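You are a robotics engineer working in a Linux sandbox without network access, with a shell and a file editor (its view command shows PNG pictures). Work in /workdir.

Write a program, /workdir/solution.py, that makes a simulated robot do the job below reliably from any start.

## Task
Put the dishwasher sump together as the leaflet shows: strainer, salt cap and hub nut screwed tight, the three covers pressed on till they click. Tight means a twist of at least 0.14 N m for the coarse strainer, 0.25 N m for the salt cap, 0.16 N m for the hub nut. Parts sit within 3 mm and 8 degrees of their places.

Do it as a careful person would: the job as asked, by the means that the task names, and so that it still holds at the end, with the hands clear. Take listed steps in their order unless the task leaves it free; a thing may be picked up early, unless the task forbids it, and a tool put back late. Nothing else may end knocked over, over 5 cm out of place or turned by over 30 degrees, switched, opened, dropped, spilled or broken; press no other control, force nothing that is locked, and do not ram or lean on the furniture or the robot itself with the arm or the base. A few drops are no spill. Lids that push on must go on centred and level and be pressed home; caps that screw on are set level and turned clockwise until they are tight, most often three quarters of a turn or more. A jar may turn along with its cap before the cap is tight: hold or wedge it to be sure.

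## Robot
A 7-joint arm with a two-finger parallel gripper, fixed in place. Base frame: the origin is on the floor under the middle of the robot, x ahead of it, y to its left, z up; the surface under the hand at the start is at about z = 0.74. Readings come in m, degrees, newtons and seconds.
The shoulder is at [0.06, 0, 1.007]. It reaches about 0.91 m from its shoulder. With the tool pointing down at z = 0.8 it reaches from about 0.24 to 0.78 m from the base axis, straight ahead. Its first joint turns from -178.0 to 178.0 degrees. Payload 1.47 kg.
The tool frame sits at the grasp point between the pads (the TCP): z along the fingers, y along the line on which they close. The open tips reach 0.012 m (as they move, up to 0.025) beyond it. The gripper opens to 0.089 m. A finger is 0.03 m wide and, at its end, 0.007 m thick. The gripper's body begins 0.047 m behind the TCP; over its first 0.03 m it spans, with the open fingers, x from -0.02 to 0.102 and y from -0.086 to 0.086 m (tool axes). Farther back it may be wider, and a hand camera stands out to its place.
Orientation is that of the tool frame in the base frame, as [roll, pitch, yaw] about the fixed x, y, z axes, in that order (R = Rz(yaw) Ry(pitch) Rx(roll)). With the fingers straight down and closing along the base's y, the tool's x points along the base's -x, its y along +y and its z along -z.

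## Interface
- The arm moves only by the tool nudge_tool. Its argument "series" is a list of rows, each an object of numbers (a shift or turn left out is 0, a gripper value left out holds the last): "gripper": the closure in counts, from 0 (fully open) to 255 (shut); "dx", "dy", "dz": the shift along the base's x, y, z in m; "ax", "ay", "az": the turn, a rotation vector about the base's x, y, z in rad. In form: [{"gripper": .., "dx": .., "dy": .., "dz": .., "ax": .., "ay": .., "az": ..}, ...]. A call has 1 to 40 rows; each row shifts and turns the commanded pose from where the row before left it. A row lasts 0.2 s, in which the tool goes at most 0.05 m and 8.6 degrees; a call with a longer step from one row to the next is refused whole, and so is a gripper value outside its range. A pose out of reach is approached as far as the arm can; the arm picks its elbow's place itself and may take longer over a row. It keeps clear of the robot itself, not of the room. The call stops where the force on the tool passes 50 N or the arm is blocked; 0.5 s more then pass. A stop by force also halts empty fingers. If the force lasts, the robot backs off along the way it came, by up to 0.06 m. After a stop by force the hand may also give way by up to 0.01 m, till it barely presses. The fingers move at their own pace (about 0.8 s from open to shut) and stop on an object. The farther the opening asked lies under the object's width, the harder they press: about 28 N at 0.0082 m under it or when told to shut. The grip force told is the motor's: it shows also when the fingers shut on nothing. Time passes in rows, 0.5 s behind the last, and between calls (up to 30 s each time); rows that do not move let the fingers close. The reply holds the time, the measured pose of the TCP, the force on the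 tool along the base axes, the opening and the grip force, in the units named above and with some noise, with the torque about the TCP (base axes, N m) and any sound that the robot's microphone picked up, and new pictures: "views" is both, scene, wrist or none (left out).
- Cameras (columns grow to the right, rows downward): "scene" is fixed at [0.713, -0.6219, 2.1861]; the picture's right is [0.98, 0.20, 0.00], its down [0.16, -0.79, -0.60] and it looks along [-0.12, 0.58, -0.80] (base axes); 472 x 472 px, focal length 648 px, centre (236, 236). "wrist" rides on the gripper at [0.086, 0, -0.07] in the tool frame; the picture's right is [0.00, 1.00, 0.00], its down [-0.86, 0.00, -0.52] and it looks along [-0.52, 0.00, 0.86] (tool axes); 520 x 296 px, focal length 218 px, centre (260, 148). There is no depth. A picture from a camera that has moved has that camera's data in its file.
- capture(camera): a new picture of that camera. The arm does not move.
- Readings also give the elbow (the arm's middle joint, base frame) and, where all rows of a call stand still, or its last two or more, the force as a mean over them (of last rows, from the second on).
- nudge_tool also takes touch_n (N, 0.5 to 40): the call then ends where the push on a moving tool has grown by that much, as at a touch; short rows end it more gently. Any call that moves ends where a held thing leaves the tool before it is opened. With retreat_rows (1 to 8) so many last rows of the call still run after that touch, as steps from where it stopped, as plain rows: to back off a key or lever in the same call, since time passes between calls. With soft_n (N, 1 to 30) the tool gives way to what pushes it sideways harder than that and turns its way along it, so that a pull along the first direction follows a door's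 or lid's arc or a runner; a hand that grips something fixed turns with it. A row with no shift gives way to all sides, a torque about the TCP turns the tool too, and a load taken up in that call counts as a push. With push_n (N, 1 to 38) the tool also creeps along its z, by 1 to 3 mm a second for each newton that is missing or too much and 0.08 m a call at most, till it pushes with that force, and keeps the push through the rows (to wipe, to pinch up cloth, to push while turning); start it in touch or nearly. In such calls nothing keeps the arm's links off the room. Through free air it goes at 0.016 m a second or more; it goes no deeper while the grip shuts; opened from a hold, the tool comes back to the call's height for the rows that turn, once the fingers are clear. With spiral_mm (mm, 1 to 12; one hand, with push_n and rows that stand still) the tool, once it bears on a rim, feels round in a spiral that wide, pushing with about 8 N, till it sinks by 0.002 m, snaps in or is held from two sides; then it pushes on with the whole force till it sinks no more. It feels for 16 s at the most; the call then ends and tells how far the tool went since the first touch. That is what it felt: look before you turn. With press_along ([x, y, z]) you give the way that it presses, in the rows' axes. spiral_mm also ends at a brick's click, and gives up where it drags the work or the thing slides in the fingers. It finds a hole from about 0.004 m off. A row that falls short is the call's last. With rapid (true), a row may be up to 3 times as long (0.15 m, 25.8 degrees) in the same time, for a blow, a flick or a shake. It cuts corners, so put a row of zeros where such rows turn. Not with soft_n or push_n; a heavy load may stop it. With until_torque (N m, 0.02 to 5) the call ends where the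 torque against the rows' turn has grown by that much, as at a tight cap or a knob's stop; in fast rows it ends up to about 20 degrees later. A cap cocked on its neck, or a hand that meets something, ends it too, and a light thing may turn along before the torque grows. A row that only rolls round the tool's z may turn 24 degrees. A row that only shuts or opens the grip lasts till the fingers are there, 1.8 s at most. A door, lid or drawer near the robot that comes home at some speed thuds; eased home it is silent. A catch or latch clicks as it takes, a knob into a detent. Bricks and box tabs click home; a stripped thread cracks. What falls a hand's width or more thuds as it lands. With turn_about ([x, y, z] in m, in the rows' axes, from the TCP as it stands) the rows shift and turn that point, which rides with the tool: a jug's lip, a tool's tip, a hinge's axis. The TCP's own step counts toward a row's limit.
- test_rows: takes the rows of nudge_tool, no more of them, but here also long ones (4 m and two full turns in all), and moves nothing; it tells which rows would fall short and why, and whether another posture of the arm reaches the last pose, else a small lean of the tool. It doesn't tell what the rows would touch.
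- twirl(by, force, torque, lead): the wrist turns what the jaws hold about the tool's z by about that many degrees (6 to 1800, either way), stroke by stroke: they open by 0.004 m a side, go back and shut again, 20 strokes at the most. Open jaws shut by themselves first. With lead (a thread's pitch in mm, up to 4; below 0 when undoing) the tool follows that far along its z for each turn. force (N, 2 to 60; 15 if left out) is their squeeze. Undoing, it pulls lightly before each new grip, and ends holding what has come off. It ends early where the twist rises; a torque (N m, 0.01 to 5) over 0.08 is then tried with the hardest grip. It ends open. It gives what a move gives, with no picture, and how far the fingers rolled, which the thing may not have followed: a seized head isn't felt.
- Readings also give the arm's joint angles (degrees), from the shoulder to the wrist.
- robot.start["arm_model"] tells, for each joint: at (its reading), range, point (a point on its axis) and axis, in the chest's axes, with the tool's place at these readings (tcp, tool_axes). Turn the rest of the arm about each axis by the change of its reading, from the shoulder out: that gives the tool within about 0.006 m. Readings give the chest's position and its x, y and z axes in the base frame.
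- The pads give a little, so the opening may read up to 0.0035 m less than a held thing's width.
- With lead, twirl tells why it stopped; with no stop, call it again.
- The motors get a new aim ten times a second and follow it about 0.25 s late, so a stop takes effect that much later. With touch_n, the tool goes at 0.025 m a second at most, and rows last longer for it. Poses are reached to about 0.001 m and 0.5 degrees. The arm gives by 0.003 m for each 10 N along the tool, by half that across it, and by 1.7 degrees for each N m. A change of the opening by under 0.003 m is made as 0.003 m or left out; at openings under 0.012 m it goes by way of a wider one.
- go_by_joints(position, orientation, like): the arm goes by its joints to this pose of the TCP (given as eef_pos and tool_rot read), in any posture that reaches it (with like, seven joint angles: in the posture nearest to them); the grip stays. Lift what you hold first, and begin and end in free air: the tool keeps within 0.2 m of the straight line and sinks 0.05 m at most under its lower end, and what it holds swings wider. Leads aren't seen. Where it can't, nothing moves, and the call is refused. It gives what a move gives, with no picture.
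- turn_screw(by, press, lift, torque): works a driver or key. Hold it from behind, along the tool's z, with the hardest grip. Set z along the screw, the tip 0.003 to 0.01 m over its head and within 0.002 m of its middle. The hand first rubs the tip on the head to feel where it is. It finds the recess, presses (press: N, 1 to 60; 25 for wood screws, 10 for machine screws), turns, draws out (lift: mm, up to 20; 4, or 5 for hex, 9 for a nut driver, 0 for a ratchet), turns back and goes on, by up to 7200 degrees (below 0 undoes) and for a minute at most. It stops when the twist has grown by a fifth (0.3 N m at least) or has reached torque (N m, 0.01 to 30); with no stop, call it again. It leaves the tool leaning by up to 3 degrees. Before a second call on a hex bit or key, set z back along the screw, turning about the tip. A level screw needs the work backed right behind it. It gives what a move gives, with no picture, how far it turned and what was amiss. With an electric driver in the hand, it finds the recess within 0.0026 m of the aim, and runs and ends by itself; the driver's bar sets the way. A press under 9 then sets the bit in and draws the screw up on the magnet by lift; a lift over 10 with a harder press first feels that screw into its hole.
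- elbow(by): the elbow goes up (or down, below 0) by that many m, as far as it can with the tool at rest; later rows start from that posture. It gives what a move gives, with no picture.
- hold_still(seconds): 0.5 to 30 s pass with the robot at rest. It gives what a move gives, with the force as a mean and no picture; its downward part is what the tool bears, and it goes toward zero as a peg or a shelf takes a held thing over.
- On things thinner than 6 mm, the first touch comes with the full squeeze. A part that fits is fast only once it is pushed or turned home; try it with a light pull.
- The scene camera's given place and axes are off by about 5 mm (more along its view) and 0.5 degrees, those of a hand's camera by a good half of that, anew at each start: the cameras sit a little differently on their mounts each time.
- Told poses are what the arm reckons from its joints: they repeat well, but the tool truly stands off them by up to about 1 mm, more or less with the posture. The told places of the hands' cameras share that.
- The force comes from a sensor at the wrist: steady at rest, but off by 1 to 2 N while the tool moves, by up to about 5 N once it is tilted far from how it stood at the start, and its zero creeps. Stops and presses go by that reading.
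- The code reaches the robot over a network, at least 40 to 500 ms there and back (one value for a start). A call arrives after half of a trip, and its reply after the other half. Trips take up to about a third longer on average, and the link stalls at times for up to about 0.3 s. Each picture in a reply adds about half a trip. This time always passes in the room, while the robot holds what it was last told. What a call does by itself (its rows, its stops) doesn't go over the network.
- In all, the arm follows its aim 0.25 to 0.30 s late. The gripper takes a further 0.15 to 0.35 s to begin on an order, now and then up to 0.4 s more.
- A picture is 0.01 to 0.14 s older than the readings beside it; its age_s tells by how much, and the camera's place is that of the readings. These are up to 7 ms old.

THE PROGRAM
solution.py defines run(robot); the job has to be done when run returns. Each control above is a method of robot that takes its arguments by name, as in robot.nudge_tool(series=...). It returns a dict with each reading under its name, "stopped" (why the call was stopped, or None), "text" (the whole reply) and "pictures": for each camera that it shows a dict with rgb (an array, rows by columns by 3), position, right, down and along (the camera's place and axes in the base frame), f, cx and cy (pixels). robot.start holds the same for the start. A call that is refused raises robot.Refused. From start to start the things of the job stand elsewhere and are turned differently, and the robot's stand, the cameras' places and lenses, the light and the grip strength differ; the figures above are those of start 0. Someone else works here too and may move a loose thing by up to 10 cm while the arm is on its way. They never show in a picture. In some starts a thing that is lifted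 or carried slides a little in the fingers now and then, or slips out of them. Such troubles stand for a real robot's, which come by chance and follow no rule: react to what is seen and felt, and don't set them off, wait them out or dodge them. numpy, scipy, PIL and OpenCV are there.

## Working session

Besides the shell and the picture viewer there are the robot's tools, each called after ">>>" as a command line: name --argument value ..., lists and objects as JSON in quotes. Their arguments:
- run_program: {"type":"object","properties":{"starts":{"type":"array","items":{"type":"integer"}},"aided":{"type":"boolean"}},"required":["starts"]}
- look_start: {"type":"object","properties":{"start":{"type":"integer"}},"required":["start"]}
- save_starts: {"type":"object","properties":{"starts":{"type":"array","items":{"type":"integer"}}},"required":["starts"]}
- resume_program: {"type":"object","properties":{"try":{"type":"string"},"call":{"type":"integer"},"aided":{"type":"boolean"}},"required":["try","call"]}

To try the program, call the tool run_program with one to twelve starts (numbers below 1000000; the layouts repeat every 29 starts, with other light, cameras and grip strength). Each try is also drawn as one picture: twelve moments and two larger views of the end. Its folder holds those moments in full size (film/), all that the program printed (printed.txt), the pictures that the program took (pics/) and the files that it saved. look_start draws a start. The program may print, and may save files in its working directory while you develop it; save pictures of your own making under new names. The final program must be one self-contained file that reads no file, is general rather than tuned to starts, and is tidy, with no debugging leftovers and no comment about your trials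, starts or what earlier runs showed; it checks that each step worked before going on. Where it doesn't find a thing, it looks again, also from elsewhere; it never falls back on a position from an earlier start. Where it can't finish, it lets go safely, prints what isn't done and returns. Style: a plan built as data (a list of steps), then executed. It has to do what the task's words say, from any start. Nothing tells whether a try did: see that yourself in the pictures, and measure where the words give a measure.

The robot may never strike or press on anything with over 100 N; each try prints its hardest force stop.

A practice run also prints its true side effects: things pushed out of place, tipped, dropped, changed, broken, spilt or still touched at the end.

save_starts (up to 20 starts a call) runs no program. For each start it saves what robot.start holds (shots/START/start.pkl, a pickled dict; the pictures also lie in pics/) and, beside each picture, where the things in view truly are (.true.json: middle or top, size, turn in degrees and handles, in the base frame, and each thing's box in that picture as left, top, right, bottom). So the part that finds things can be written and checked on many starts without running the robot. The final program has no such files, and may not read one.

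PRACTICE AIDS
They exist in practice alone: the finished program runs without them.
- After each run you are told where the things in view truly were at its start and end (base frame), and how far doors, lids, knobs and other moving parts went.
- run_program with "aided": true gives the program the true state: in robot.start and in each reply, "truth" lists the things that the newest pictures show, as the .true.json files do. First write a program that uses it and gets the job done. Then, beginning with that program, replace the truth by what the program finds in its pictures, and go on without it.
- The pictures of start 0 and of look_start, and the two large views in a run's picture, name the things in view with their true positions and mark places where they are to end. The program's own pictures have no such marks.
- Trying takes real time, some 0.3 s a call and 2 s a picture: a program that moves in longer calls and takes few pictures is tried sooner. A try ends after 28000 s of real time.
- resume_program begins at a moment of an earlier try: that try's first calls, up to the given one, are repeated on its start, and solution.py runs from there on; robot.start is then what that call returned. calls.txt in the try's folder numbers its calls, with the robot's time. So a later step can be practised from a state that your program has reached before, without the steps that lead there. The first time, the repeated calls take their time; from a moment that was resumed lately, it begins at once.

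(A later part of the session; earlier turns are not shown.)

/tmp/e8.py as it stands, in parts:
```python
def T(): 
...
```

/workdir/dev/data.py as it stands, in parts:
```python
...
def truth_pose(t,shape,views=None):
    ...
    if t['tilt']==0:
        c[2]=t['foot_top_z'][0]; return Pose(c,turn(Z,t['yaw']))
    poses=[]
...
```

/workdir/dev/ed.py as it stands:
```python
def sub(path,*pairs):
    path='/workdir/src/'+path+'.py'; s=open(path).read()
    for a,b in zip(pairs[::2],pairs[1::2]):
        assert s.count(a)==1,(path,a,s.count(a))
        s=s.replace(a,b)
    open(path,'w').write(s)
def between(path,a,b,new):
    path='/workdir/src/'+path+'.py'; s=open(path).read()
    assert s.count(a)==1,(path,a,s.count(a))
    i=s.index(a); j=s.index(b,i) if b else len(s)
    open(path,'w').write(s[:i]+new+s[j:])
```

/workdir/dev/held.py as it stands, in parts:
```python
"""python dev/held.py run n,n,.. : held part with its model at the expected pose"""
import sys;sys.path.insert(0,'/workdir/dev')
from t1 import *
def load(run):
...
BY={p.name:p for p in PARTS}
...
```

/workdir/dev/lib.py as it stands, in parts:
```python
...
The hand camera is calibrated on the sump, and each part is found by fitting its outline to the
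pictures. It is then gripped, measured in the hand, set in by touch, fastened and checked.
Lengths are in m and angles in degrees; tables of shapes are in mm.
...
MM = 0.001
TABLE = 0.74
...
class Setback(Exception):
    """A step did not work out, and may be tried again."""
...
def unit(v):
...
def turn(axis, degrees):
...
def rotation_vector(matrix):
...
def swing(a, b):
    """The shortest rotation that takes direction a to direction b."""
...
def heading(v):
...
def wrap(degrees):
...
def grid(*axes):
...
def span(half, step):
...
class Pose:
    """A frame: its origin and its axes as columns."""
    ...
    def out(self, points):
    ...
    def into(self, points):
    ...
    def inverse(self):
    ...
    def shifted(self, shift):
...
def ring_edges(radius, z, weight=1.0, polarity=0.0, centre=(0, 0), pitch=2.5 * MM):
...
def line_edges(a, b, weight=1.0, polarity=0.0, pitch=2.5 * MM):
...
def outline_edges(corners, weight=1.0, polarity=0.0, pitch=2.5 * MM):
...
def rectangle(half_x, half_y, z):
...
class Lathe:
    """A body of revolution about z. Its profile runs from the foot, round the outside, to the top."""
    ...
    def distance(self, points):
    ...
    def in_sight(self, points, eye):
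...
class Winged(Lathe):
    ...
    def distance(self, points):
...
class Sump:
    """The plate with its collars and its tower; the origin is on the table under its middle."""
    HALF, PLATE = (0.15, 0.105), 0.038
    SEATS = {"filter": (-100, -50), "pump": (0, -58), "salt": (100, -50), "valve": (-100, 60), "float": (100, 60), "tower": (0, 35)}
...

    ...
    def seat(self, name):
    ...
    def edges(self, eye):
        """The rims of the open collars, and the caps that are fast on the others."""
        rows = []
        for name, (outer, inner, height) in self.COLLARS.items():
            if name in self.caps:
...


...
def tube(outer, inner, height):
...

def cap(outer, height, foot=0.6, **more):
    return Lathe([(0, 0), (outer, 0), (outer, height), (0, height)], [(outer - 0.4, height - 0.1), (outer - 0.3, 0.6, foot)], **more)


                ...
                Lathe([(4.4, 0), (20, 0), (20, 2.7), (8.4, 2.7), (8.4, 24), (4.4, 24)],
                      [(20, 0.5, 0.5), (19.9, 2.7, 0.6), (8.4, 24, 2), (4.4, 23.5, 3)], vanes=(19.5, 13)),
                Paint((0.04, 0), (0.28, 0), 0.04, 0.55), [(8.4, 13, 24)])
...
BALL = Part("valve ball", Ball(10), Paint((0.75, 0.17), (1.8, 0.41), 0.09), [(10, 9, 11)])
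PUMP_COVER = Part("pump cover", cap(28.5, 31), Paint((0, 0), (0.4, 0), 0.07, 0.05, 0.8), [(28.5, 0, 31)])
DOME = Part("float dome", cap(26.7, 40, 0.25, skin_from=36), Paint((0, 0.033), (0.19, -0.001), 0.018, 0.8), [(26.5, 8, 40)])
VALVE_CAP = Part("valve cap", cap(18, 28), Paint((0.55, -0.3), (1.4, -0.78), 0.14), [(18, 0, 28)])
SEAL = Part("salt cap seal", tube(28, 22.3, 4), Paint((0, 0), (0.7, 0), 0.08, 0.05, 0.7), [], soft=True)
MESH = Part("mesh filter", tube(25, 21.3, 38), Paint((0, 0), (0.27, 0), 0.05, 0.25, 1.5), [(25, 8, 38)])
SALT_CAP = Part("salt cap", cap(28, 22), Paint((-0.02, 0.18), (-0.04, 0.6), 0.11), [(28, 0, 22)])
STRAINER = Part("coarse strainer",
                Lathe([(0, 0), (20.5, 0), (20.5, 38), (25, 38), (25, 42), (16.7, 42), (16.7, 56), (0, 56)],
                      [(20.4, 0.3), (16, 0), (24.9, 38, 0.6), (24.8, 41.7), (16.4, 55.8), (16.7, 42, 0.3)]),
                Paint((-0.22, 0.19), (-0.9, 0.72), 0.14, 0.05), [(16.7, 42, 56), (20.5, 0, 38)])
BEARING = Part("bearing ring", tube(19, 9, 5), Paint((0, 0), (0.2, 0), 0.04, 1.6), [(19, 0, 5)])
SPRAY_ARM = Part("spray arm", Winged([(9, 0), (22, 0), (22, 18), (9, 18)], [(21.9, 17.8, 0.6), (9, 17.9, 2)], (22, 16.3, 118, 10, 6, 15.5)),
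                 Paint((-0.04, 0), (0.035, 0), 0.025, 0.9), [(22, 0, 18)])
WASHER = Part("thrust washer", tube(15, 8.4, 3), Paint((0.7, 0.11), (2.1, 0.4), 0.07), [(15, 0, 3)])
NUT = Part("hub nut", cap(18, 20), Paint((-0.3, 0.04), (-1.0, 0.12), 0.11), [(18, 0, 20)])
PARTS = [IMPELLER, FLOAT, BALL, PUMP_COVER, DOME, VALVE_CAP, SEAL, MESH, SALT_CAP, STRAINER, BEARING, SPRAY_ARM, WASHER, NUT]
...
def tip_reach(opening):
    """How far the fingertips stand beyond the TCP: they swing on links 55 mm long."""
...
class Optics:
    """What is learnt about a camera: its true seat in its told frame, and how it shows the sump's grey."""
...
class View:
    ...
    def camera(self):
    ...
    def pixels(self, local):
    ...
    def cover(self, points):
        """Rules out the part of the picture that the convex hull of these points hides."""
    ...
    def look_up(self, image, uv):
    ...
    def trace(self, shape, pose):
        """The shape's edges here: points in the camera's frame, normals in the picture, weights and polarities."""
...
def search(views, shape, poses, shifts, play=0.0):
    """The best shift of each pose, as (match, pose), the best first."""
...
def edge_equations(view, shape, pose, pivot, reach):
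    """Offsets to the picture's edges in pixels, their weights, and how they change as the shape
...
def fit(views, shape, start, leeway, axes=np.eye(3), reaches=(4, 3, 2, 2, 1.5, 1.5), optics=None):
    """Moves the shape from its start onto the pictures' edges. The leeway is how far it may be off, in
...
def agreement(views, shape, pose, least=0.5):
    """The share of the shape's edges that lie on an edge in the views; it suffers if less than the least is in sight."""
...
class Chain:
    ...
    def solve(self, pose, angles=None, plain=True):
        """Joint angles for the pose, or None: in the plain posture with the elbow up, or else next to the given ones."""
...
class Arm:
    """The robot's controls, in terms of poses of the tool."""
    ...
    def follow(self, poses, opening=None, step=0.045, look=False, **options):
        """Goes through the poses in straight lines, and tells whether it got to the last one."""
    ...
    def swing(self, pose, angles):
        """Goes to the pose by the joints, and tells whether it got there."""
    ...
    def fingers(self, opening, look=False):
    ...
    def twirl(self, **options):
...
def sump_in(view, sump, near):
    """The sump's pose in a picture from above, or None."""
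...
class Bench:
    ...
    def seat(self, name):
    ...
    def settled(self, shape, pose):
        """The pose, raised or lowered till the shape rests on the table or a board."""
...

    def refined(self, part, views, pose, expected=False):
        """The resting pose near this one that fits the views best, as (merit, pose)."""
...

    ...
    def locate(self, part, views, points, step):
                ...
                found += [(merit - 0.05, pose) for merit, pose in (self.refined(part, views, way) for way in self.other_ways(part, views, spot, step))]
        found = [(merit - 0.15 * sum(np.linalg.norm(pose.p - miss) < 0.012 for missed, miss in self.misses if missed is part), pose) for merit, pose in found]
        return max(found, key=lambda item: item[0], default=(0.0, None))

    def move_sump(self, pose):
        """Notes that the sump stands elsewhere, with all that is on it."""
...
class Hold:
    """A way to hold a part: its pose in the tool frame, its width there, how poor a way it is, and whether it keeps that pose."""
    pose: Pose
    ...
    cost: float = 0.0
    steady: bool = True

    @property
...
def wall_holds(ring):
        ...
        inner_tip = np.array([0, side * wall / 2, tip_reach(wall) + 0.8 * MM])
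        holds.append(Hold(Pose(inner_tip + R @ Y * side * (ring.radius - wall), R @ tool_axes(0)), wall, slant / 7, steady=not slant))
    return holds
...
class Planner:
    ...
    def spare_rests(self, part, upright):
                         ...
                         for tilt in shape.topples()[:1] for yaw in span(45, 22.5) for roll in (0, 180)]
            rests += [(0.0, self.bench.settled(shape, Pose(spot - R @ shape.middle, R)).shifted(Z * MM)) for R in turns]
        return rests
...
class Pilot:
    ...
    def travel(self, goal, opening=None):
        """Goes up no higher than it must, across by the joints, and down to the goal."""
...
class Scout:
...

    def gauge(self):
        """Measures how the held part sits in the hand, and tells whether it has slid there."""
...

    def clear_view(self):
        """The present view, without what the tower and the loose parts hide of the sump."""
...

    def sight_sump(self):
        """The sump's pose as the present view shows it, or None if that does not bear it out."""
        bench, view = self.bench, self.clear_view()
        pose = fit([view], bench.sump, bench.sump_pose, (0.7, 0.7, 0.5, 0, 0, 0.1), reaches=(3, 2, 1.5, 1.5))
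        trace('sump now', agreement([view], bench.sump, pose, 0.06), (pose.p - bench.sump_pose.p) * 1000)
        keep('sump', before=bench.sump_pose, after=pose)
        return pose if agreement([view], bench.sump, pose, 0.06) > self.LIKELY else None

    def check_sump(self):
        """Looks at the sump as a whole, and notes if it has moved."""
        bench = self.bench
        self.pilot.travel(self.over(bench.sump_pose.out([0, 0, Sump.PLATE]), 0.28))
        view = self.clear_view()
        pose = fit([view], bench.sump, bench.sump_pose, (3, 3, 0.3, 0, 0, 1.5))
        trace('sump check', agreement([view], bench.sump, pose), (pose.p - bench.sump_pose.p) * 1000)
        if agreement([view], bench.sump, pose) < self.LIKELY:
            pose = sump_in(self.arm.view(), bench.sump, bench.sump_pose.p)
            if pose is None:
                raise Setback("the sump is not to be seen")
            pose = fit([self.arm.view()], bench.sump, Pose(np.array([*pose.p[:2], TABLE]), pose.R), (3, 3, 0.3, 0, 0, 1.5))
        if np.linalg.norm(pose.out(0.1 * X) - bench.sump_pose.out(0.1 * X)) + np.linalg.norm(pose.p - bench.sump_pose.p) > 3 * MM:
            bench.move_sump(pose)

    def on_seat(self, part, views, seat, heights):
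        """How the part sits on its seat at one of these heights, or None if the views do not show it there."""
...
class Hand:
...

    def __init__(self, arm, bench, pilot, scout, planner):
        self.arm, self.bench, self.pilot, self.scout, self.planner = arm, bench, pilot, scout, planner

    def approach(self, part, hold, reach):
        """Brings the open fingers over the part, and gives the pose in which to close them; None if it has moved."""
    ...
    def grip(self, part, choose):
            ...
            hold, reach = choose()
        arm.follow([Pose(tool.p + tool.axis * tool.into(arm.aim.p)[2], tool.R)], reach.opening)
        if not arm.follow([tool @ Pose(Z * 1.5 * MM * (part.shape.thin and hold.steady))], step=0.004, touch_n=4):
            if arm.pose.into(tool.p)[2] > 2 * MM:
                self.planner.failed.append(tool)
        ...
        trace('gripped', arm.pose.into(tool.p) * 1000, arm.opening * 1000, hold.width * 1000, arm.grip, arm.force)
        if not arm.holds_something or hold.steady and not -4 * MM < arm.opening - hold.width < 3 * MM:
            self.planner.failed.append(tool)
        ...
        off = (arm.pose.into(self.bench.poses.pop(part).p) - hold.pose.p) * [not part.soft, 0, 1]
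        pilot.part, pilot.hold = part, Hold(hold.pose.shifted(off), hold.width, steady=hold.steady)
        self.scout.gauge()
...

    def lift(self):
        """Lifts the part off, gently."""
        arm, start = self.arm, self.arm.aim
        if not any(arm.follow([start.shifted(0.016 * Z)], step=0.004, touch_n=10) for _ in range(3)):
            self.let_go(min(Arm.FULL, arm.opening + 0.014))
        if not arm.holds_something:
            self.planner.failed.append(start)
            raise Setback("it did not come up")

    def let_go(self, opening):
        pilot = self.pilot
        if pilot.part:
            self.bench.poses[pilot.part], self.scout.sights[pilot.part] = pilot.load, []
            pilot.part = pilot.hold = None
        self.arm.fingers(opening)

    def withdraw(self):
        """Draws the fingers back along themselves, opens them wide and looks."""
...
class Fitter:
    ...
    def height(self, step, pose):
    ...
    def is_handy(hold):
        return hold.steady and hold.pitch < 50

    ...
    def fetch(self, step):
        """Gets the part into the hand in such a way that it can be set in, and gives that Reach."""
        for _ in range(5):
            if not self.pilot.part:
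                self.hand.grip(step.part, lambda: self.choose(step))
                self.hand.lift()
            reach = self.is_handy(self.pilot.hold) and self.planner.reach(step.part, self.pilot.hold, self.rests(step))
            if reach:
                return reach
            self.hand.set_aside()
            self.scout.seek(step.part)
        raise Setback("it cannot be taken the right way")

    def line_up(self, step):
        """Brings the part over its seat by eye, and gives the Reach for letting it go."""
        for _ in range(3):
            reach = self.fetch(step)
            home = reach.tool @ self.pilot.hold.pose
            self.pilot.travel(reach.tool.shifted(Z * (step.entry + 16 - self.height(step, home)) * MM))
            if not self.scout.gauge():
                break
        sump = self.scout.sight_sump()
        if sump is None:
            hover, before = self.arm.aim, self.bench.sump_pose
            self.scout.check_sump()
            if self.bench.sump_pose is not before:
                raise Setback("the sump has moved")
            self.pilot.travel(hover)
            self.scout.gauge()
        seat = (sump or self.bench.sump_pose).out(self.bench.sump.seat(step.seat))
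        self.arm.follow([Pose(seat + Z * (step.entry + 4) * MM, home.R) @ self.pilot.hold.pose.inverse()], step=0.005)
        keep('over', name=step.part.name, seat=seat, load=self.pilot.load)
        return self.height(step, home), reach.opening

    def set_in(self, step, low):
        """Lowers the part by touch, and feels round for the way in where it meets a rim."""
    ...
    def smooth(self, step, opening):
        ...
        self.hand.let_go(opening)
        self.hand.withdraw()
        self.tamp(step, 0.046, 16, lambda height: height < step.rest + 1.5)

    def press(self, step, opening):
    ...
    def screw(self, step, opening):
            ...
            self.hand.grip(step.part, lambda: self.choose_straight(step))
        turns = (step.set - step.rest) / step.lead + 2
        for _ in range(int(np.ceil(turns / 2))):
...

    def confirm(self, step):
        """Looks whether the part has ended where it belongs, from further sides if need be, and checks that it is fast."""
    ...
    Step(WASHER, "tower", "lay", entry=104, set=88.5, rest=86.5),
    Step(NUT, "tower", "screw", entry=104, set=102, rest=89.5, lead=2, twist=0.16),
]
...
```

View /workdir/v/a.png

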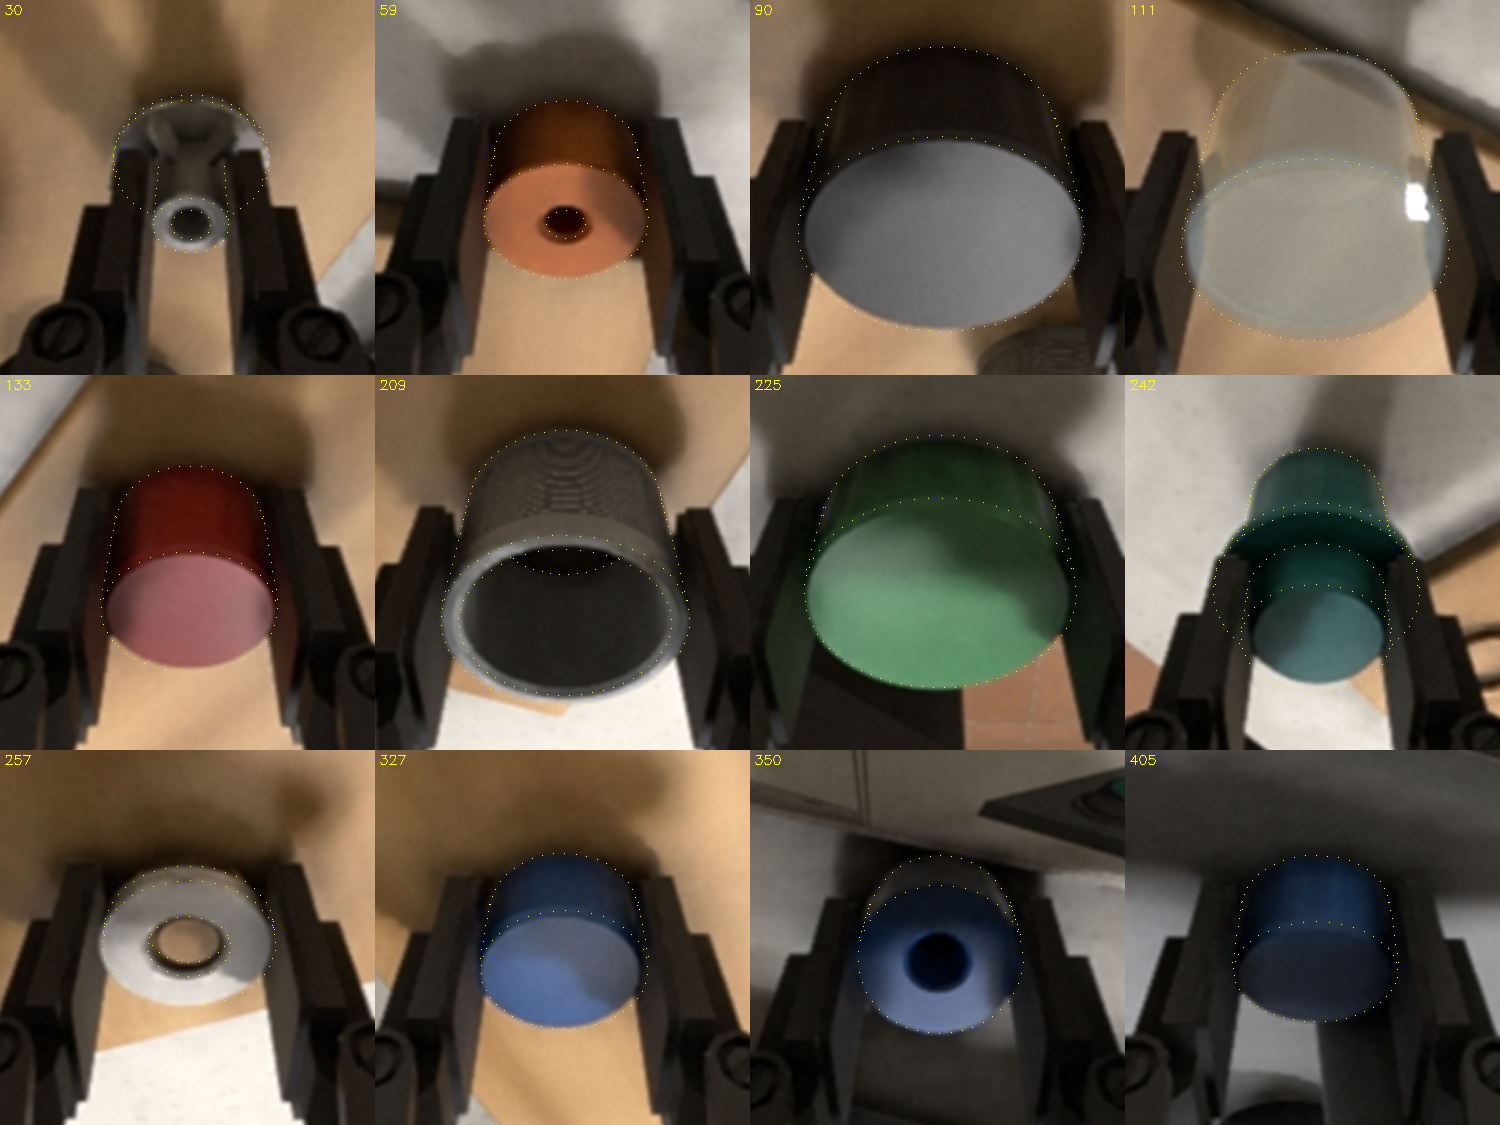

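```bash
cd /workdir && cat > dev/rings.py <<'EOF'
"""python dev/rings.py runs: refine ring radii/heights from the close look and first in-hand picture of standing parts"""
import sys;sys.path.insert(0,'/workdir/dev')
from held import *
class One:
    def __init__(s,shape,rows): s.shape,s.rows=shape,rows
    def edges(s,eye): return s.rows[s.shape.in_sight(s.rows[:,:3],eye)]
inst={}
for run in sys.argv[1:]:
    L,K,opt=load(run)
    for n,k,d in K:
        if k!='gauge' or L[n][1].get('series',[{}])[0].get('gripper')!=255: continue
        t=[t for t in L[n][2]['truth'] if t['name']==d['name']]
        if not t or t[0]['tilt']>1: continue
        pose=Pose(*d['before']); floor=t[0]['foot_top_z'][0]
        if floor>0.77: continue
        vs=[mk(L[m][2],opt) for m in range(n-3,n+1) if 'wrist' in L[m][2].get('pictures',{})]
        inst.setdefault(d['name'],[]).append((vs,Pose(np.array([*pose.p[:2],floor]),swing(pose.axis,Z)@pose.R),t[0]['size']))
for name,I in inst.items():
    sh=BY[name].shape
    if not len(sh.rings) or name=='spray arm': continue
    rz=np.unique(np.round(np.column_stack([np.hypot(*sh.rings[:,:2].T),sh.rings[:,2]])*1e4),axis=0)/1e4; rz0=rz.copy(); m=len(rz)
    P=[p for _,p,_ in I]
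    for reach in (4,3,3,2,2,2):
        A=[];b=[];W=[];idx=[]
        for i,(vs,_,_) in enumerate(I):
            for v in vs:
                for j,(r,z) in enumerate(rz):
                    one=One(sh,ring_edges(r,z)); rows=one.edges(P[i].into(v.camera.p))
                    if not len(rows): continue
                    loc=v.camera.into(P[i].out(rows[:,:3])); keep_=v.look_up(v.open,v.pixels(loc))>0
                    off,w,J=edge_equations(v,one,P[i],P[i].p,reach)
                    if not len(off): continue
                    rad=unit(rows[keep_,:3]*[1,1,0])@P[i].R.T
                    a=np.zeros((len(off),2*m+2*len(I))); a[:,2*j]=(J[:,:3]*rad).sum(1); a[:,2*j+1]=J[:,2]; a[:,2*m+2*i:2*m+2*i+2]=J[:,:2]
                    A.append(a);b.append(off);W.append(w);idx.append(np.full(len(off),j))
        A,b,W,idx=map(np.concatenate,(A,b,W,idx)); x=np.zeros(A.shape[1]); st=np.r_[np.tile([1/1e-3**2,1/0.1e-3**2],m),np.full(2*len(I),1/1e-3**2)]
        s0=np.r_[(rz-rz0).ravel(),np.zeros(2*len(I))]
        for _ in range(4):
            w=W/(1+((b-A@x)/(0.3*reach))**2); x=np.linalg.solve((A.T*w)@A+np.diag(st),(A.T*w)@b-st*s0)
        rz=rz+x[:2*m].reshape(-1,2); P=[p.shifted([*x[2*m+2*i:2*m+2*i+2],0]) for i,p in enumerate(P)]
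    print(name,len(I),I[0][2],' '.join(f'({a[0]*1e3:.1f},{a[1]*1e3:.1f})->({c[0]*1e3:.1f},{c[1]*1e3:.1f}) q{np.mean(W[idx==j]*(abs(b[idx==j])<.7)) if (idx==j).any() else 0:.2f}' for j,(a,c) in enumerate(zip(rz0,rz))))
EOF
python dev/rings.py 022_start2 022_start26 022_start48 022_start52 014_start2 014_start26 2>&1 | tail -20
```

```text
pump impeller 6 [0.04, 0.04, 0.024] (4.4,23.5)->(5.1,23.6) q0.73 (8.4,24.0)->(8.5,23.8) q0.89 (19.9,2.7)->(20.0,2.7) q0.63 (20.0,0.5)->(19.0,0.5) q0.89
flood float 7 [0.036, 0.036, 0.022] (4.3,0.6)->(4.3,0.6) q0.00 (4.3,21.8)->(4.3,21.5) q0.67 (17.8,22.0)->(17.6,22.2) q0.83 (18.0,0.5)->(17.6,0.5) q0.82
pump cover 6 [0.057, 0.057, 0.031] (28.1,30.9)->(27.1,30.9) q0.90 (28.2,0.6)->(28.3,0.6) q0.83
float dome 6 [0.053, 0.053, 0.04] (26.3,39.9)->(26.2,39.9) q0.69 (26.4,0.6)->(25.2,0.6) q0.85
valve cap 4 [0.036, 0.036, 0.028] (17.6,27.9)->(16.6,27.9) q0.92 (17.7,0.6)->(17.7,0.6) q0.90
mesh filter 2 [0.05, 0.05, 0.038] (21.3,0.6)->(21.3,0.6) q0.86 (21.3,37.8)->(22.2,38.0) q0.82 (24.8,38.0)->(24.5,37.9) q0.87 (25.0,0.5)->(25.2,0.5) q0.80
salt cap 2 [0.056, 0.056, 0.022] (27.6,21.9)->(27.7,21.9) q0.87 (27.7,0.6)->(26.7,0.6) q0.86
coarse strainer 2 [0.05, 0.05, 0.056] (16.0,0.0)->(16.0,0.0) q0.00 (16.4,55.8)->(14.1,55.8) q0.88 (16.7,42.0)->(16.1,42.0) q0.57 (20.4,0.3)->(19.9,0.3) q0.84 (24.8,41.7)->(24.5,41.7) q0.66 (24.9,38.0)->(24.7,38.0) q0.66
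bearing ring 2 [0.038, 0.038, 0.005] (9.0,0.6)->(8.8,0.6) q0.52 (9.0,4.8)->(9.1,4.8) q0.68 (18.8,5.0)->(18.5,5.0) q0.90 (19.0,0.5)->(19.1,0.5) q0.77
thrust washer 1 [0.03, 0.03, 0.003] (8.4,0.6)->(9.1,0.6) q0.78 (8.4,2.8)->(8.6,2.8) q0.64 (14.8,3.0)->(14.7,3.0) q0.75 (15.0,0.5)->(13.7,0.5) q0.60
hub nut 1 [0.036, 0.036, 0.02] (17.6,19.9)->(16.6,19.9) q0.74 (17.7,0.6)->(17.8,0.6) q0.72
```

```bash
cd /workdir && cat > dev/sumpv.py <<'EOF'
import sys;sys.path.insert(0,'/workdir/dev')
from held import *
class Out:
    def edges(s,eye): return np.vstack([outline_edges(rectangle(*Sump.HALF,Sump.PLATE),pitch=6*MM),outline_edges(rectangle(*Sump.HALF,0),pitch=12*MM)])
ims=[]
for run,ns in zip(sys.argv[1::2],sys.argv[2::2]):
    L,K,opt=load(run)
    for n in map(int,ns.split(',')):
        st=[d for m,k,d in K if k=='state' and m<=n][-1]; s=Sump(); s.caps={p.seat:(p.part.shape,s.seat(p.seat)+Z*p.rest*MM) for p in PLAN[:st['k']] if p.fixing in('press','screw')}
        v=mk(L[n][2],opt); pose=Pose(*st['sump'])
        ims.append(draw(v,[(s,pose,(0,255,255)),(Out(),pose,(255,0,255))],1.5,gain=1.5,txt=str(n)))
sheet(ims,2,'/workdir/v/a.png')
EOF
grep -n "sump" runs/022_start26/log.txt | cut -c1-90 | head -12; python dev/sumpv.py 022_start26 103,106 022_start48 331,229
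```

```text
4:[9] sump [500.2 282.3 740.1] -42.27 [ 1.1 -3.   1.1]
35:[34] sump now 0.62 [-0.1  0.3 -0.1]
46:[48] sump now 0.61 [-0.2 -0.4  0.2]
61:[68] sump now 0.45 [-0.2  0.1  0.2]
72:[82] sump now 0.61 [-0.1  0.  -0.2]
90:[103] sump now 0.20 [ 0.   0.2 -0.1]
92:[106] sump check 0.30 [0.6 0.2 0. ]
93:[106] SETBACK float dome the sump is not to be seen
96:[109] sump now 0.03 [-0.  0. -0.]
98:[112] sump check 0.30 [0.6 0.4 0. ]
99:[112] SETBACK float dome the sump is not to be seen
102:[115] sump now 0.06 [-0.1  0.1  0. ]
```

View /workdir/v/a.png

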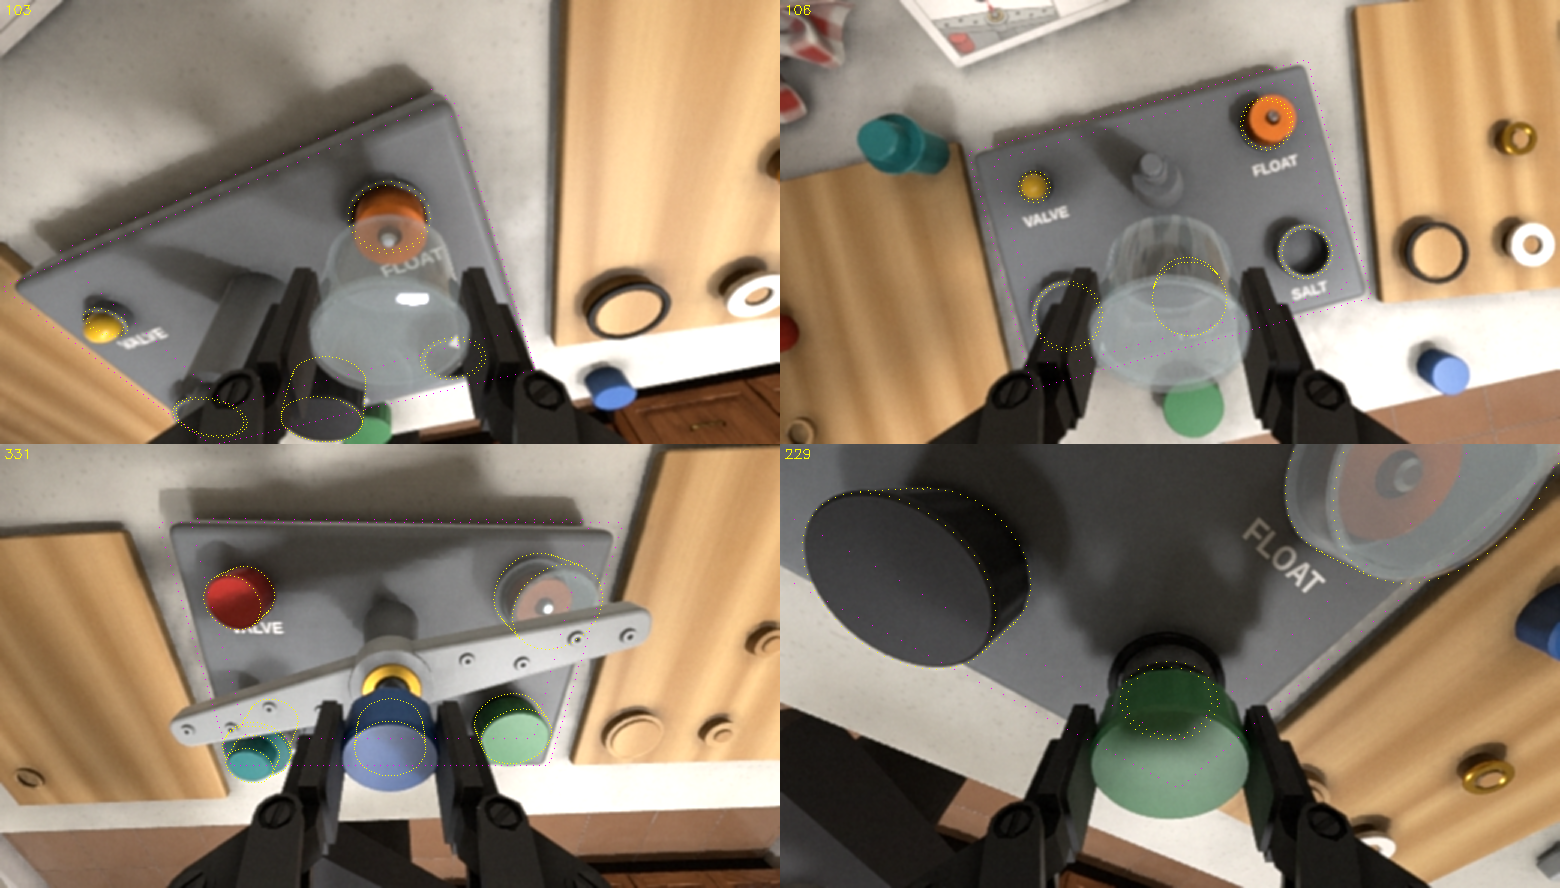

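```bash
cd /workdir && cat > /tmp/bev.py <<'EOF'
import sys;sys.path.insert(0,'/workdir/dev')
from held import *
class Side:
    def __init__(s,out,half,long): s.out,s.half,s.long=np.array(out,float),half,long
    def edges(s,eye):
        al=np.cross(Z,s.out); c=s.out*s.half+Z*Sump.PLATE
        return line_edges(c-al*(s.long-0.012),c+al*(s.long-0.012),pitch=6*MM)
rows=[]
for run in ('022_start2','022_start26','022_start48','022_start52','014_start2','014_start26'):
    L,K,opt=load(run); st=[d for m,k,d in K if k=='state']; pose=Pose(*st[0]['sump']); end=[m for m,k,d in K if k=='state'][3]
    for n in range(2,end):
        if 'wrist' not in L[n][2].get('pictures',{}): continue
        v=mk(L[n][2],opt); eye=pose.into(v.camera.p)
        if np.linalg.norm(eye)>0.33: continue
        for out,half,long in ((X,.15,.105),(-X,.15,.105),(Y,.105,.15),(-Y,.105,.15)):
            a=np.degrees(np.arctan2(half-eye@out,eye[2]-Sump.PLATE))
            if a<-5: continue
            off,w,J=edge_equations(v,Side(out,half,long),pose,pose.p,5)
            if len(off)<12: continue
            nrm=pose.R@(out*np.cos(np.radians(a))+Z*np.sin(np.radians(a)))
            d=off/(J[:,:3]@nrm)*1000; rows.append((abs(out[0]),a,np.median(d),np.percentile(d,75)-np.percentile(d,25)))
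R=np.array(rows)
for ax in (1,0):
    for lo in range(-5,65,10):
        m=(R[:,0]==ax)&(R[:,1]>=lo)&(R[:,1]<lo+10)&(R[:,3]<0.8)
        if m.any(): a=np.radians(lo+5); print('x' if ax else 'y',lo+5,m.sum(),np.round(np.percentile(R[m,2],[10,50,90]),1),'per rho',round(1-np.cos(a)-np.sin(a),2))
EOF
python /tmp/bev.py
```

```text
x 0 4 [-0.6 -0.5 -0.3] per rho 0.0
x 10 9 [-2.1 -1.1 -1. ] per rho -0.16
x 20 10 [-3.  -2.5 -2.1] per rho -0.28
x 30 9 [-3.2 -3.  -2.8] per rho -0.37
x 40 8 [-3.6 -3.2 -0.5] per rho -0.41
x 50 5 [-2.7 -1.6  1.1] per rho -0.41
x 60 6 [-2.8 -2.4 -2.2] per rho -0.37
y 10 5 [-2.  -1.8 -1.7] per rho -0.16
y 20 15 [-3.  -2.5 -1.8] per rho -0.28
y 30 7 [-2.9 -2.8 -2.4] per rho -0.37
y 40 11 [-3.7 -3.5 -3.2] per rho -0.41
y 60 13 [-3.2 -2.9 -2.5] per rho -0.37
```

```bash
cd /workdir && python - <<'EOF'
import sys; sys.path.insert(0,'dev')
from ed import *
sub('b_shapes','HALF, PLATE = (0.15, 0.105), 0.038','HALF, PLATE, BEVEL = (0.15, 0.105), 0.038, 0.0072',
'''        """The rims of the open collars, and the caps that are fast on the others."""
        rows = []
''','''        """Where the plate's round edges turn out of sight, the rims of the open collars, and the caps that are fast on the others."""
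        rows = []
        for out in (X, Y, -X, -Y):
            along = np.cross(Z, out) * (self.HALF[bool(out[0])] - 0.012)
            centre = out * (self.HALF[bool(out[1])] - self.BEVEL) + Z * (self.PLATE - self.BEVEL)
            normal = unit(out * (eye - centre)[2] - Z * ((eye - centre) @ out))
            if normal[2] > -0.03:
                brink = centre + normal * (self.BEVEL - 0.4 * MM)
                rows.append(line_edges(brink - along, brink + along, 0.7, pitch=6 * MM))
''')
sub('c_parts','''def cap(outer, height, foot=0.6, **more):
    return Lathe([(0, 0), (outer, 0), (outer, height), (0, height)], [(outer - 0.4, height - 0.1), (outer - 0.3, 0.6, foot)], **more)''',
'''def cap(outer, top, height, foot=0.6, **more):
    return Lathe([(0, 0), (outer, 0), (outer, height), (0, height)], [(top, height - 0.1), (outer - 0.3, 0.6, foot)], **more)''',
'cap(28.5, 31)','cap(28.5, 27.1, 31)','cap(26.7, 40,','cap(26.7, 26.2, 40,','cap(18, 28)','cap(18, 16.6, 28)','cap(28, 22)','cap(28, 27.2, 22)','cap(18, 20)','cap(18, 16.6, 20)',
'(16.4, 55.8)','(14.4, 55.8)','(4.4, 23.5, 3)','(4.9, 23.6, 3)','tube(25, 21.3, 38)','tube(25, 21.9, 38)','(20, 0.5, 0.5)','(19.5, 0.5, 0.5)')
between('j_scout','    def gauge(self):','    def clear_view','''    def gauge(self, carried=False):
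        """Measures how the held part sits in the hand, and tells whether it has slid there on the way."""
        pilot, view = self.pilot, self.arm.view()
        shape, tool, load = pilot.part.shape, view.tool, pilot.load
        if shape.hub is not shape:
            load = search([view], shape, [load @ Pose(np.zeros(3), turn(Z, yaw)) for yaw in span(36, 1.5)], np.zeros((1, 3)), 0.5 * MM)[0][1]
        leeway = (0.5, 0.3, 1, 3, 3, 0) if pilot.part.soft else (0.3, 0.3, 1, 0, 1, 3) if carried else (1.5, 0.3, 0.4, 0, 1, 3)
        pose = other = fit([view], shape, load, leeway, tool.R, reaches=(5, 4, 3, 2, 1.5, 1.5))
        if carried:
            pads = tool @ Pose(Z * (tip_reach(pilot.hold.width) - 0.008))
            turned = [pads @ Pose(np.zeros(3), turn(Y, pitch)) @ pads.inverse() @ load for pitch in span(30, 5)]
            rough = search([view], shape, turned, grid(span(0.012, MM), [0], span(0.012, MM) + 0.006) @ tool.R.T, 0.5 * MM)
            other = max((fit([view], shape, way, (3, 0.3, 3, 0, 5, 5), tool.R) for _, way in rough[:3]), key=lambda way: agreement([view], shape, way))
        slid = agreement([view], shape, other) > 1.3 * agreement([view], shape, pose) + 0.1
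        #DEV trace('gauge', pilot.part.name, *[x for q in (pose, other)[:1 + carried] for x in (agreement([view], shape, q), tool.into(q.p) * 1000 - pilot.hold.pose.p * 1000, np.degrees(rotation_vector((tool.inverse() @ q).R @ pilot.hold.pose.R.T)))], 'SLID' * bool(slid))
        #DEV keep('gauge', name=pilot.part.name, before=pilot.load, after=pose, other=other)
        pilot.hold = Hold(tool.inverse() @ (other if slid else pose), pilot.hold.width)
        return slid

''')
between('j_scout','    def sight_sump(self):','    def on_seat','''    def sight_sump(self):
        """Follows the sump as it creeps over the table, and tells whether the present view bears its place out."""
        bench, view = self.bench, self.clear_view()
        fits = [fit([view], bench.sump, bench.sump_pose, (1.5, 1.5, 0, 0, 0, 0.5), reaches=reaches) for reaches in ((2, 1.5, 1.5), (7, 6, 4, 3, 2, 1.5, 1.5))]
        merit, pose = max(((agreement([view], bench.sump, pose, 0.1), pose) for pose in fits), key=lambda item: item[0])
        #DEV trace('sump now', merit, (pose.p - bench.sump_pose.p) * 1000, wrap(heading(pose.R[:, 0]) - heading(bench.sump_pose.R[:, 0])))
        #DEV keep('sump', before=bench.sump_pose, after=pose)
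        if merit > self.SURE:
            bench.move_sump(pose)
        return merit > self.SURE

    def check_sump(self):
        """Looks at the sump as a whole, and finds it again if it has been moved."""
        bench = self.bench
        for spot in ([0, -0.04, 0], [0.15, -0.04, 0], [-0.15, -0.04, 0]):
            self.pilot.travel(self.over(bench.sump_pose.out(spot), 0.32))
            if self.sight_sump():
                return
            if pose := sump_in(self.arm.view(), bench.sump, bench.sump_pose.p):
                bench.move_sump(Pose(np.array([*pose.p[:2], TABLE]), pose.R))
        if not self.sight_sump():
            raise Setback("the sump is not to be seen")

''')
between('k_job','    def line_up(self, step):','    def set_in','''    def line_up(self, step):
        """Brings the part over its seat by eye, and gives the height at which to let it go and the opening for that."""
        for _ in range(4):
            reach = self.fetch(step)
            home = reach.tool @ self.pilot.hold.pose
            low, planned = self.height(step, home), self.bench.seat(step.seat).p
            self.pilot.travel(reach.tool.shifted(Z * (step.entry + 16 - low) * MM))
            slid = self.scout.gauge(carried=True)
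            if not self.scout.sight_sump():
                self.scout.check_sump()
            elif not slid and np.linalg.norm(self.bench.seat(step.seat).p - planned) < 5 * MM:
                break
        else:
            raise Setback("it cannot be lined up with its seat")
        over = Pose(self.bench.seat(step.seat).p + Z * (step.entry + 4) * MM, home.R)
        self.arm.follow([over @ self.pilot.hold.pose.inverse()], step=0.005)
        #DEV keep('over', name=step.part.name, seat=over.p, load=self.pilot.load)
        return low, reach.opening

''')
between('k_job','    def lift(self):','    def let_go','''    def lift(self):
        """Lifts the part off gently; what weighs more than a part is put back."""
        arm, start, idle = self.arm, self.arm.aim, self.arm.force
        for _ in range(3):
            up = arm.follow([start.shifted(0.016 * Z)], step=0.004, touch_n=10)
            heavy = idle[2] - arm.force[2] > 3
            if up or heavy or not arm.holds_something:
                break
        #DEV trace('lifted', up, arm.force - idle)
        if arm.holds_something and (heavy or not up):
            arm.follow([start], step=0.004, touch_n=20)
            self.let_go(min(Arm.FULL, arm.opening + 0.014))
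        if not arm.holds_something:
            self.planner.failed.append(start)
            raise Setback("it did not come up")

''')
between('k_job','        turns = (step.set - step.rest)','    def confirm','''        for _ in range(5):
            before = arm.pose.p[2]
            arm.twirl(by=720, force=20, torque=step.twist + 0.13, lead=step.lead)
            #DEV trace('twirled', self.height(step, pilot.load), arm.force)
            if arm.stopped:
                break
            if before - arm.pose.p[2] < 0.6 * step.lead * MM and self.height(step, pilot.load) > step.set - step.lead:
                arm.fingers(0)
                raise Setback("the thread does not take")
        self.tight = "torque asked" in (arm.stopped or "")
        self.hand.let_go(opening)

''')
sub('k_job','rest=89.5','rest=91',
'''        self.hand.withdraw()
        scout, seat, part''','''        self.hand.withdraw()
        self.scout.sight_sump()
        scout, seat, part''',
'''        arm.follow([tool @ Pose(Z * 1.5 * MM * (part.shape.thin and hold.steady))]''' if False else '(part.shape.thin and hold.steady)','(part.shape.thin and hold.pitch < 1)',
'if not arm.holds_something or hold.steady and not -4','if not arm.holds_something or not -4',
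'Hold(hold.pose.shifted(off), hold.width, steady=hold.steady)','Hold(hold.pose.shifted(off), hold.width)',
'return hold.steady and hold.pitch < 50','return hold.pitch < 50')
sub('h_grips',', slant / 7, steady=not slant)',', slant / 7)','    steady: bool = True\n','',', how poor a way it is, and whether it keeps that pose."""',', and how poor a way it is."""',
'''            rests += [(0.0, self.bench.settled(shape, Pose(spot - R @ shape.middle, R)).shifted(Z * MM)) for R in turns]''',
'''            poses = [self.bench.settled(shape, Pose(spot - R @ shape.middle, R)) for R in turns]
            rests += [(drop / 2, pose.shifted(Z * (1 + drop) * MM)) for pose in poses for drop in (0, 5)]''')
sub('g_world','''    def refined(self''','''    def clashes(self, part, pose):
        """Whether the part would stand in the wall of a collar."""
        return (self.sump.distance(self.sump_pose.into(pose.out(part.shape.hull) + MM * Z)) < -0.3 * MM).mean() > 0.03

    def refined(self''',
'''        found = [(merit - 0.15 * sum(np.linalg.norm(pose.p - miss) < 0.012 for missed, miss in self.misses if missed is part), pose) for merit, pose in found]''',
'''        misses = [place for missed, place in self.misses if missed is part]
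        found = [(merit - 0.25 * self.clashes(part, pose) - 0.15 * sum(np.linalg.norm(pose.p - place) < 0.012 for place in misses), pose) for merit, pose in found]''')
EOF
grep -n "steady" src/*.py; python dev/build.py; cat dev/t_sump.py | head -30
```

```text
import sys;sys.path.insert(0,'/workdir/dev')
exec(open('/workdir/src/a_head.py').read())
from vw import *
import json,time
def cands(p):
    step=.005; xs=span(1.0,step); P=np.stack([*np.meshgrid(xs,xs),np.full((len(xs),)*2,.77)],-1)
    q=(P-p['position'])@np.array([p['right'],p['down'],p['along']]).T;uv=(q[...,:2]/np.maximum(q[...,2:],1e-3)*p['f']+[p['cx']-.5,p['cy']-.5]).astype(np.float32)
    rgb=p['rgb'].astype(np.float32)+4; lum=rgb.mean(2); lg=np.log(rgb)-np.log(lum)[...,None]
    sat=np.linalg.norm(lg-np.median(lg[lum>np.percentile(lum,60)],0),axis=2)
    rel=lum/np.percentile(lum,75)
    grey=np.clip((.33-sat)/.1,0,1)
    plate=grey*np.clip((rel-.25)/.1,0,1)*np.clip((.85-rel)/.15,0,1); light=np.clip((rel-.65)/.2,0,1)
    plate,light=[cv2.remap(m.astype(np.float32),uv[...,0],uv[...,1],cv2.INTER_LINEAR) for m in (plate,light)]
    k=span(.24,step);K=np.stack(np.meshgrid(k,k),-1);best=[]
    for yaw in range(0,180,6):
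        d=(np.abs(K@turn(Z,yaw)[:2,:2])-[.15,.105]).max(2)
        a=(d<-.005).astype(np.float32);b=((d>.01)&(d<.05)).astype(np.float32)
        best.append(cv2.filter2D(plate,-1,a/a.sum()-b/b.sum())+.3*cv2.filter2D(light,-1,b/b.sum()))
    best=np.array(best);s=best.max(0);r=np.hypot(P[...,0]-.06,P[...,1]);s[(r<.3)|(r>.9)]=0
    pk=np.argwhere((s==ndimage.maximum_filter(s,31))&(s>.1));pk=sorted(pk,key=lambda i:-s[i[0],i[1]])
    return [(P[i,j,:2],6*best[:,i,j].argmax(),s[i,j]) for i,j in pk[:2]]
for s in range(40):
    d=pickle.load(open(f'/workdir/shots/{s}/start.pkl','rb'));T=json.load(open(f'/workdir/shots/{s}/pics/000_scene.true.json'))['things'][0]
    c=cands(d['pictures']['scene'])
    print(s,[(np.round((p-T['centre'][:2])*1000).tolist(),int((y-T['yaw']+90)%180-90),round(float(v),2)) for p,y,v in c])
```

```bash
cd /workdir && python - <<'EOF'
import sys; sys.path.insert(0,'dev')
from ed import *
sub('k_job','arm, start, idle = self.arm, self.arm.aim, self.arm.force\n        for _ in range(3):\n            up','arm, start, idle = self.arm, self.arm.aim, self.idle\n        for _ in range(3):\n            up',
'''tool.R)], reach.opening)
        if not arm.follow([tool @''','''tool.R)], reach.opening)
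        self.idle = arm.force
        if not arm.follow([tool @''',
'''arm, bench, pilot, scout, planner

    def approach''','''arm, bench, pilot, scout, planner
        self.idle = arm.force

    def approach''')
EOF
python dev/build.py; cat > /tmp/cal.py <<'EOF'
import sys;sys.path.insert(0,'/workdir/dev')
from held import *
for run in ('022_start2','022_start26','022_start48','022_start52','014_start26'):
    L,K,opt=load(run); st=[d for m,k,d in K if k=='state']; pose0=Pose(*st[0]['sump']); s=Sump()
    ns=[n for n in range(1,12) if 'wrist' in L[n][2].get('pictures',{})][:4]
    o=Optics(grey=opt.grey); vs=[mk(L[n][2],o) for n in ns]
    p=sump_in(mk(L[ns[0]][2],Optics()),s,pose0.p+[.03,.02,0]); a0=agreement(vs[:1],s,p)
    for k in (2,3,4):
        p=fit(vs[:k],s,Pose(np.array([*p.p[:2],TABLE]),p.R),(10,10,0.3,0,0,5),reaches=(6,5,4,3,3,2,2,1.5,1.5),optics=o)
    print(run,round(a0,2),'dp',(p.p-pose0.p)*1e3,'seat',(o.seat.p-opt.seat.p)*1e3,np.degrees(rotation_vector(o.seat.R@opt.seat.R.T)))
    out=[]
    for n,k,d in K:
        if k!='sump': continue
        stn=[d for m,k,d in K if k=='state' and m<=n][-1]
        s=Sump(); s.caps={q.seat:(q.part.shape,s.seat(q.seat)+Z*q.rest*MM) for q in PLAN[:stn['k']] if q.fixing in('press','screw')}
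        v=mk(L[n][2],o); g=[d for m,k,d in K if k=='gauge' and m==n]
        if g: v.cover(Pose(*g[0]['after']).out(BY[g[0]['name']].shape.hull))
        v.cover((p@Pose(s.seat('tower'))).out(s.posts[-1][1].hull))
        for nm,q in stn['poses'].items():
            q=Pose(*q)
            if BY[nm].shape not in [c for c,_ in s.caps.values()] and nm!=PLAN[stn['k']].part.name and v.camera.into(q.p)[2]>0.04: v.cover(q.out(BY[nm].shape.hull))
        q=fit([v],s,p,(1.5,1.5,0,0,0,0.5),reaches=(7,6,4,3,2,1.5,1.5))
        out.append(f"{stn['k']}:{agreement([v],s,q,0.1):.2f}({(q.p-p.p)[0]*1e3:.1f},{(q.p-p.p)[1]*1e3:.1f},{wrap(heading(q.R[:,0])-heading(p.R[:,0])):.1f})")
    print('   ',' '.join(out))
EOF
python /tmp/cal.py
```

```text
022_start2 0.77 dp [0.   0.05 0.01] seat [-0.31 -0.23 -0.06] [-0.05  0.06  0.05]
    0:0.72(-0.2,0.3,0.0) 1:0.71(-0.4,-0.4,0.1) 2:0.67(0.7,-0.1,0.1) 3:0.73(-0.5,0.3,0.1) 4:0.79(-0.0,-0.4,0.0) 5:0.72(0.2,-0.2,-0.1)
022_start26 0.68 dp [0.05 0.1  0.07] seat [-0.14  0.51 -0.03] [0.11 0.03 0.01]
    0:0.66(-0.3,0.3,-0.0) 1:0.70(-0.6,-0.6,0.1) 2:0.51(-0.5,0.0,0.0) 3:0.65(-0.4,0.0,0.1) 4:0.72(0.3,0.2,0.0) 4:0.72(-0.1,-0.2,0.0) 4:0.76(-0.1,-0.1,0.0) 4:0.76(-0.0,-0.2,0.0) 4:0.80(-0.3,-0.3,-0.0) 4:0.80(-0.5,-0.4,-0.0) 4:0.83(-0.2,-0.3,0.0) 4:0.82(-0.2,-0.1,0.1)
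022_start48 0.71 dp [ 0.02  0.09 -0.03] seat [-0.05  0.17  0.03] [ 0.05  0.01 -0.01]
    0:0.66(-0.2,-0.3,-0.1) 1:0.61(-0.8,-0.6,0.1) 2:0.61(-0.6,-1.0,0.2) 3:0.65(-0.3,-0.3,-0.0) 4:0.57(-0.9,-0.7,0.2) 5:0.46(-0.3,-0.5,0.2) 6:0.67(-0.9,0.4,0.0) 7:0.68(0.1,0.3,-0.2) 8:0.74(-0.5,0.3,0.2) 9:0.74(-1.1,-1.4,-0.8) 10:0.70(-1.8,-1.5,-0.7) 11:0.72(-2.2,-1.0,-0.8) 11:0.74(-2.4,-1.2,-0.8) 12:0.76(-1.7,-1.2,-0.8) 13:0.83(-1.8,-1.3,-0.9) 13:0.77(-1.4,-1.2,-0.9) 13:0.75(-2.1,-1.3,-0.7)
022_start52 0.76 dp [0.07 0.08 0.06] seat [-0.02  0.   -0.07] [0.   0.   0.03]
    0:0.68(0.0,0.3,0.0) 1:0.72(-0.1,-0.6,0.1) 2:0.55(-0.2,0.0,-0.1) 3:0.65(-0.2,0.1,0.1) 4:0.74(-0.4,-0.1,-0.3) 5:0.60(0.0,-0.1,0.1)
014_start26 0.68 dp [0.03 0.09 0.05] seat [-0.18  0.44 -0.  ] [0.1  0.03 0.  ]
    0:0.65(-0.5,0.3,-0.0) 1:0.69(-0.4,-0.3,0.1) 2:0.49(-0.9,-0.4,0.0) 3:0.62(-0.3,0.1,0.1) 4:0.72(-0.2,-0.1,0.1)
```

```bash
cd /workdir && cat > dev/sm.py <<'EOF'
"""python dev/sm.py NNN: setbacks and end state of each try of a batch"""
import sys,glob,re
for d in sorted(glob.glob(f'/workdir/runs/{sys.argv[1]}_*'),key=lambda d:int(d.split('start')[-1])):
    try: T=open(d+'/log.txt').read().splitlines()
    except OSError: print(d,'no log'); continue
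    s=int(d.split('start')[-1]); steps=[l for l in T if '== STEP' in l]
    print(f"== {s} (L{s%29}) steps {len(steps)}",T[-1][:60])
    ev=[]
    for l in T:
        n=l.split(']')[0][1:]
        if 'SETBACK' in l or 'STUCK' in l: ev.append(n+':'+re.sub(r'\(.*left the tool.*','SLIP',l.split(' ',2)[2])[:60])
        elif 'SLID' in l: ev.append(n+':SLID')
        elif 'passed its limit' in l: ev.append(n+':FORCE')
        elif 'thud' in l: ev.append(n+':thud')
        elif 'Error' in l or 'REFUSED' in l: ev.append(n+':'+l[:100])
    if ev: print('   '+' | '.join(ev[:14]))
EOF
python dev/build.py dev/rec.py
```

```text
(no output)
```

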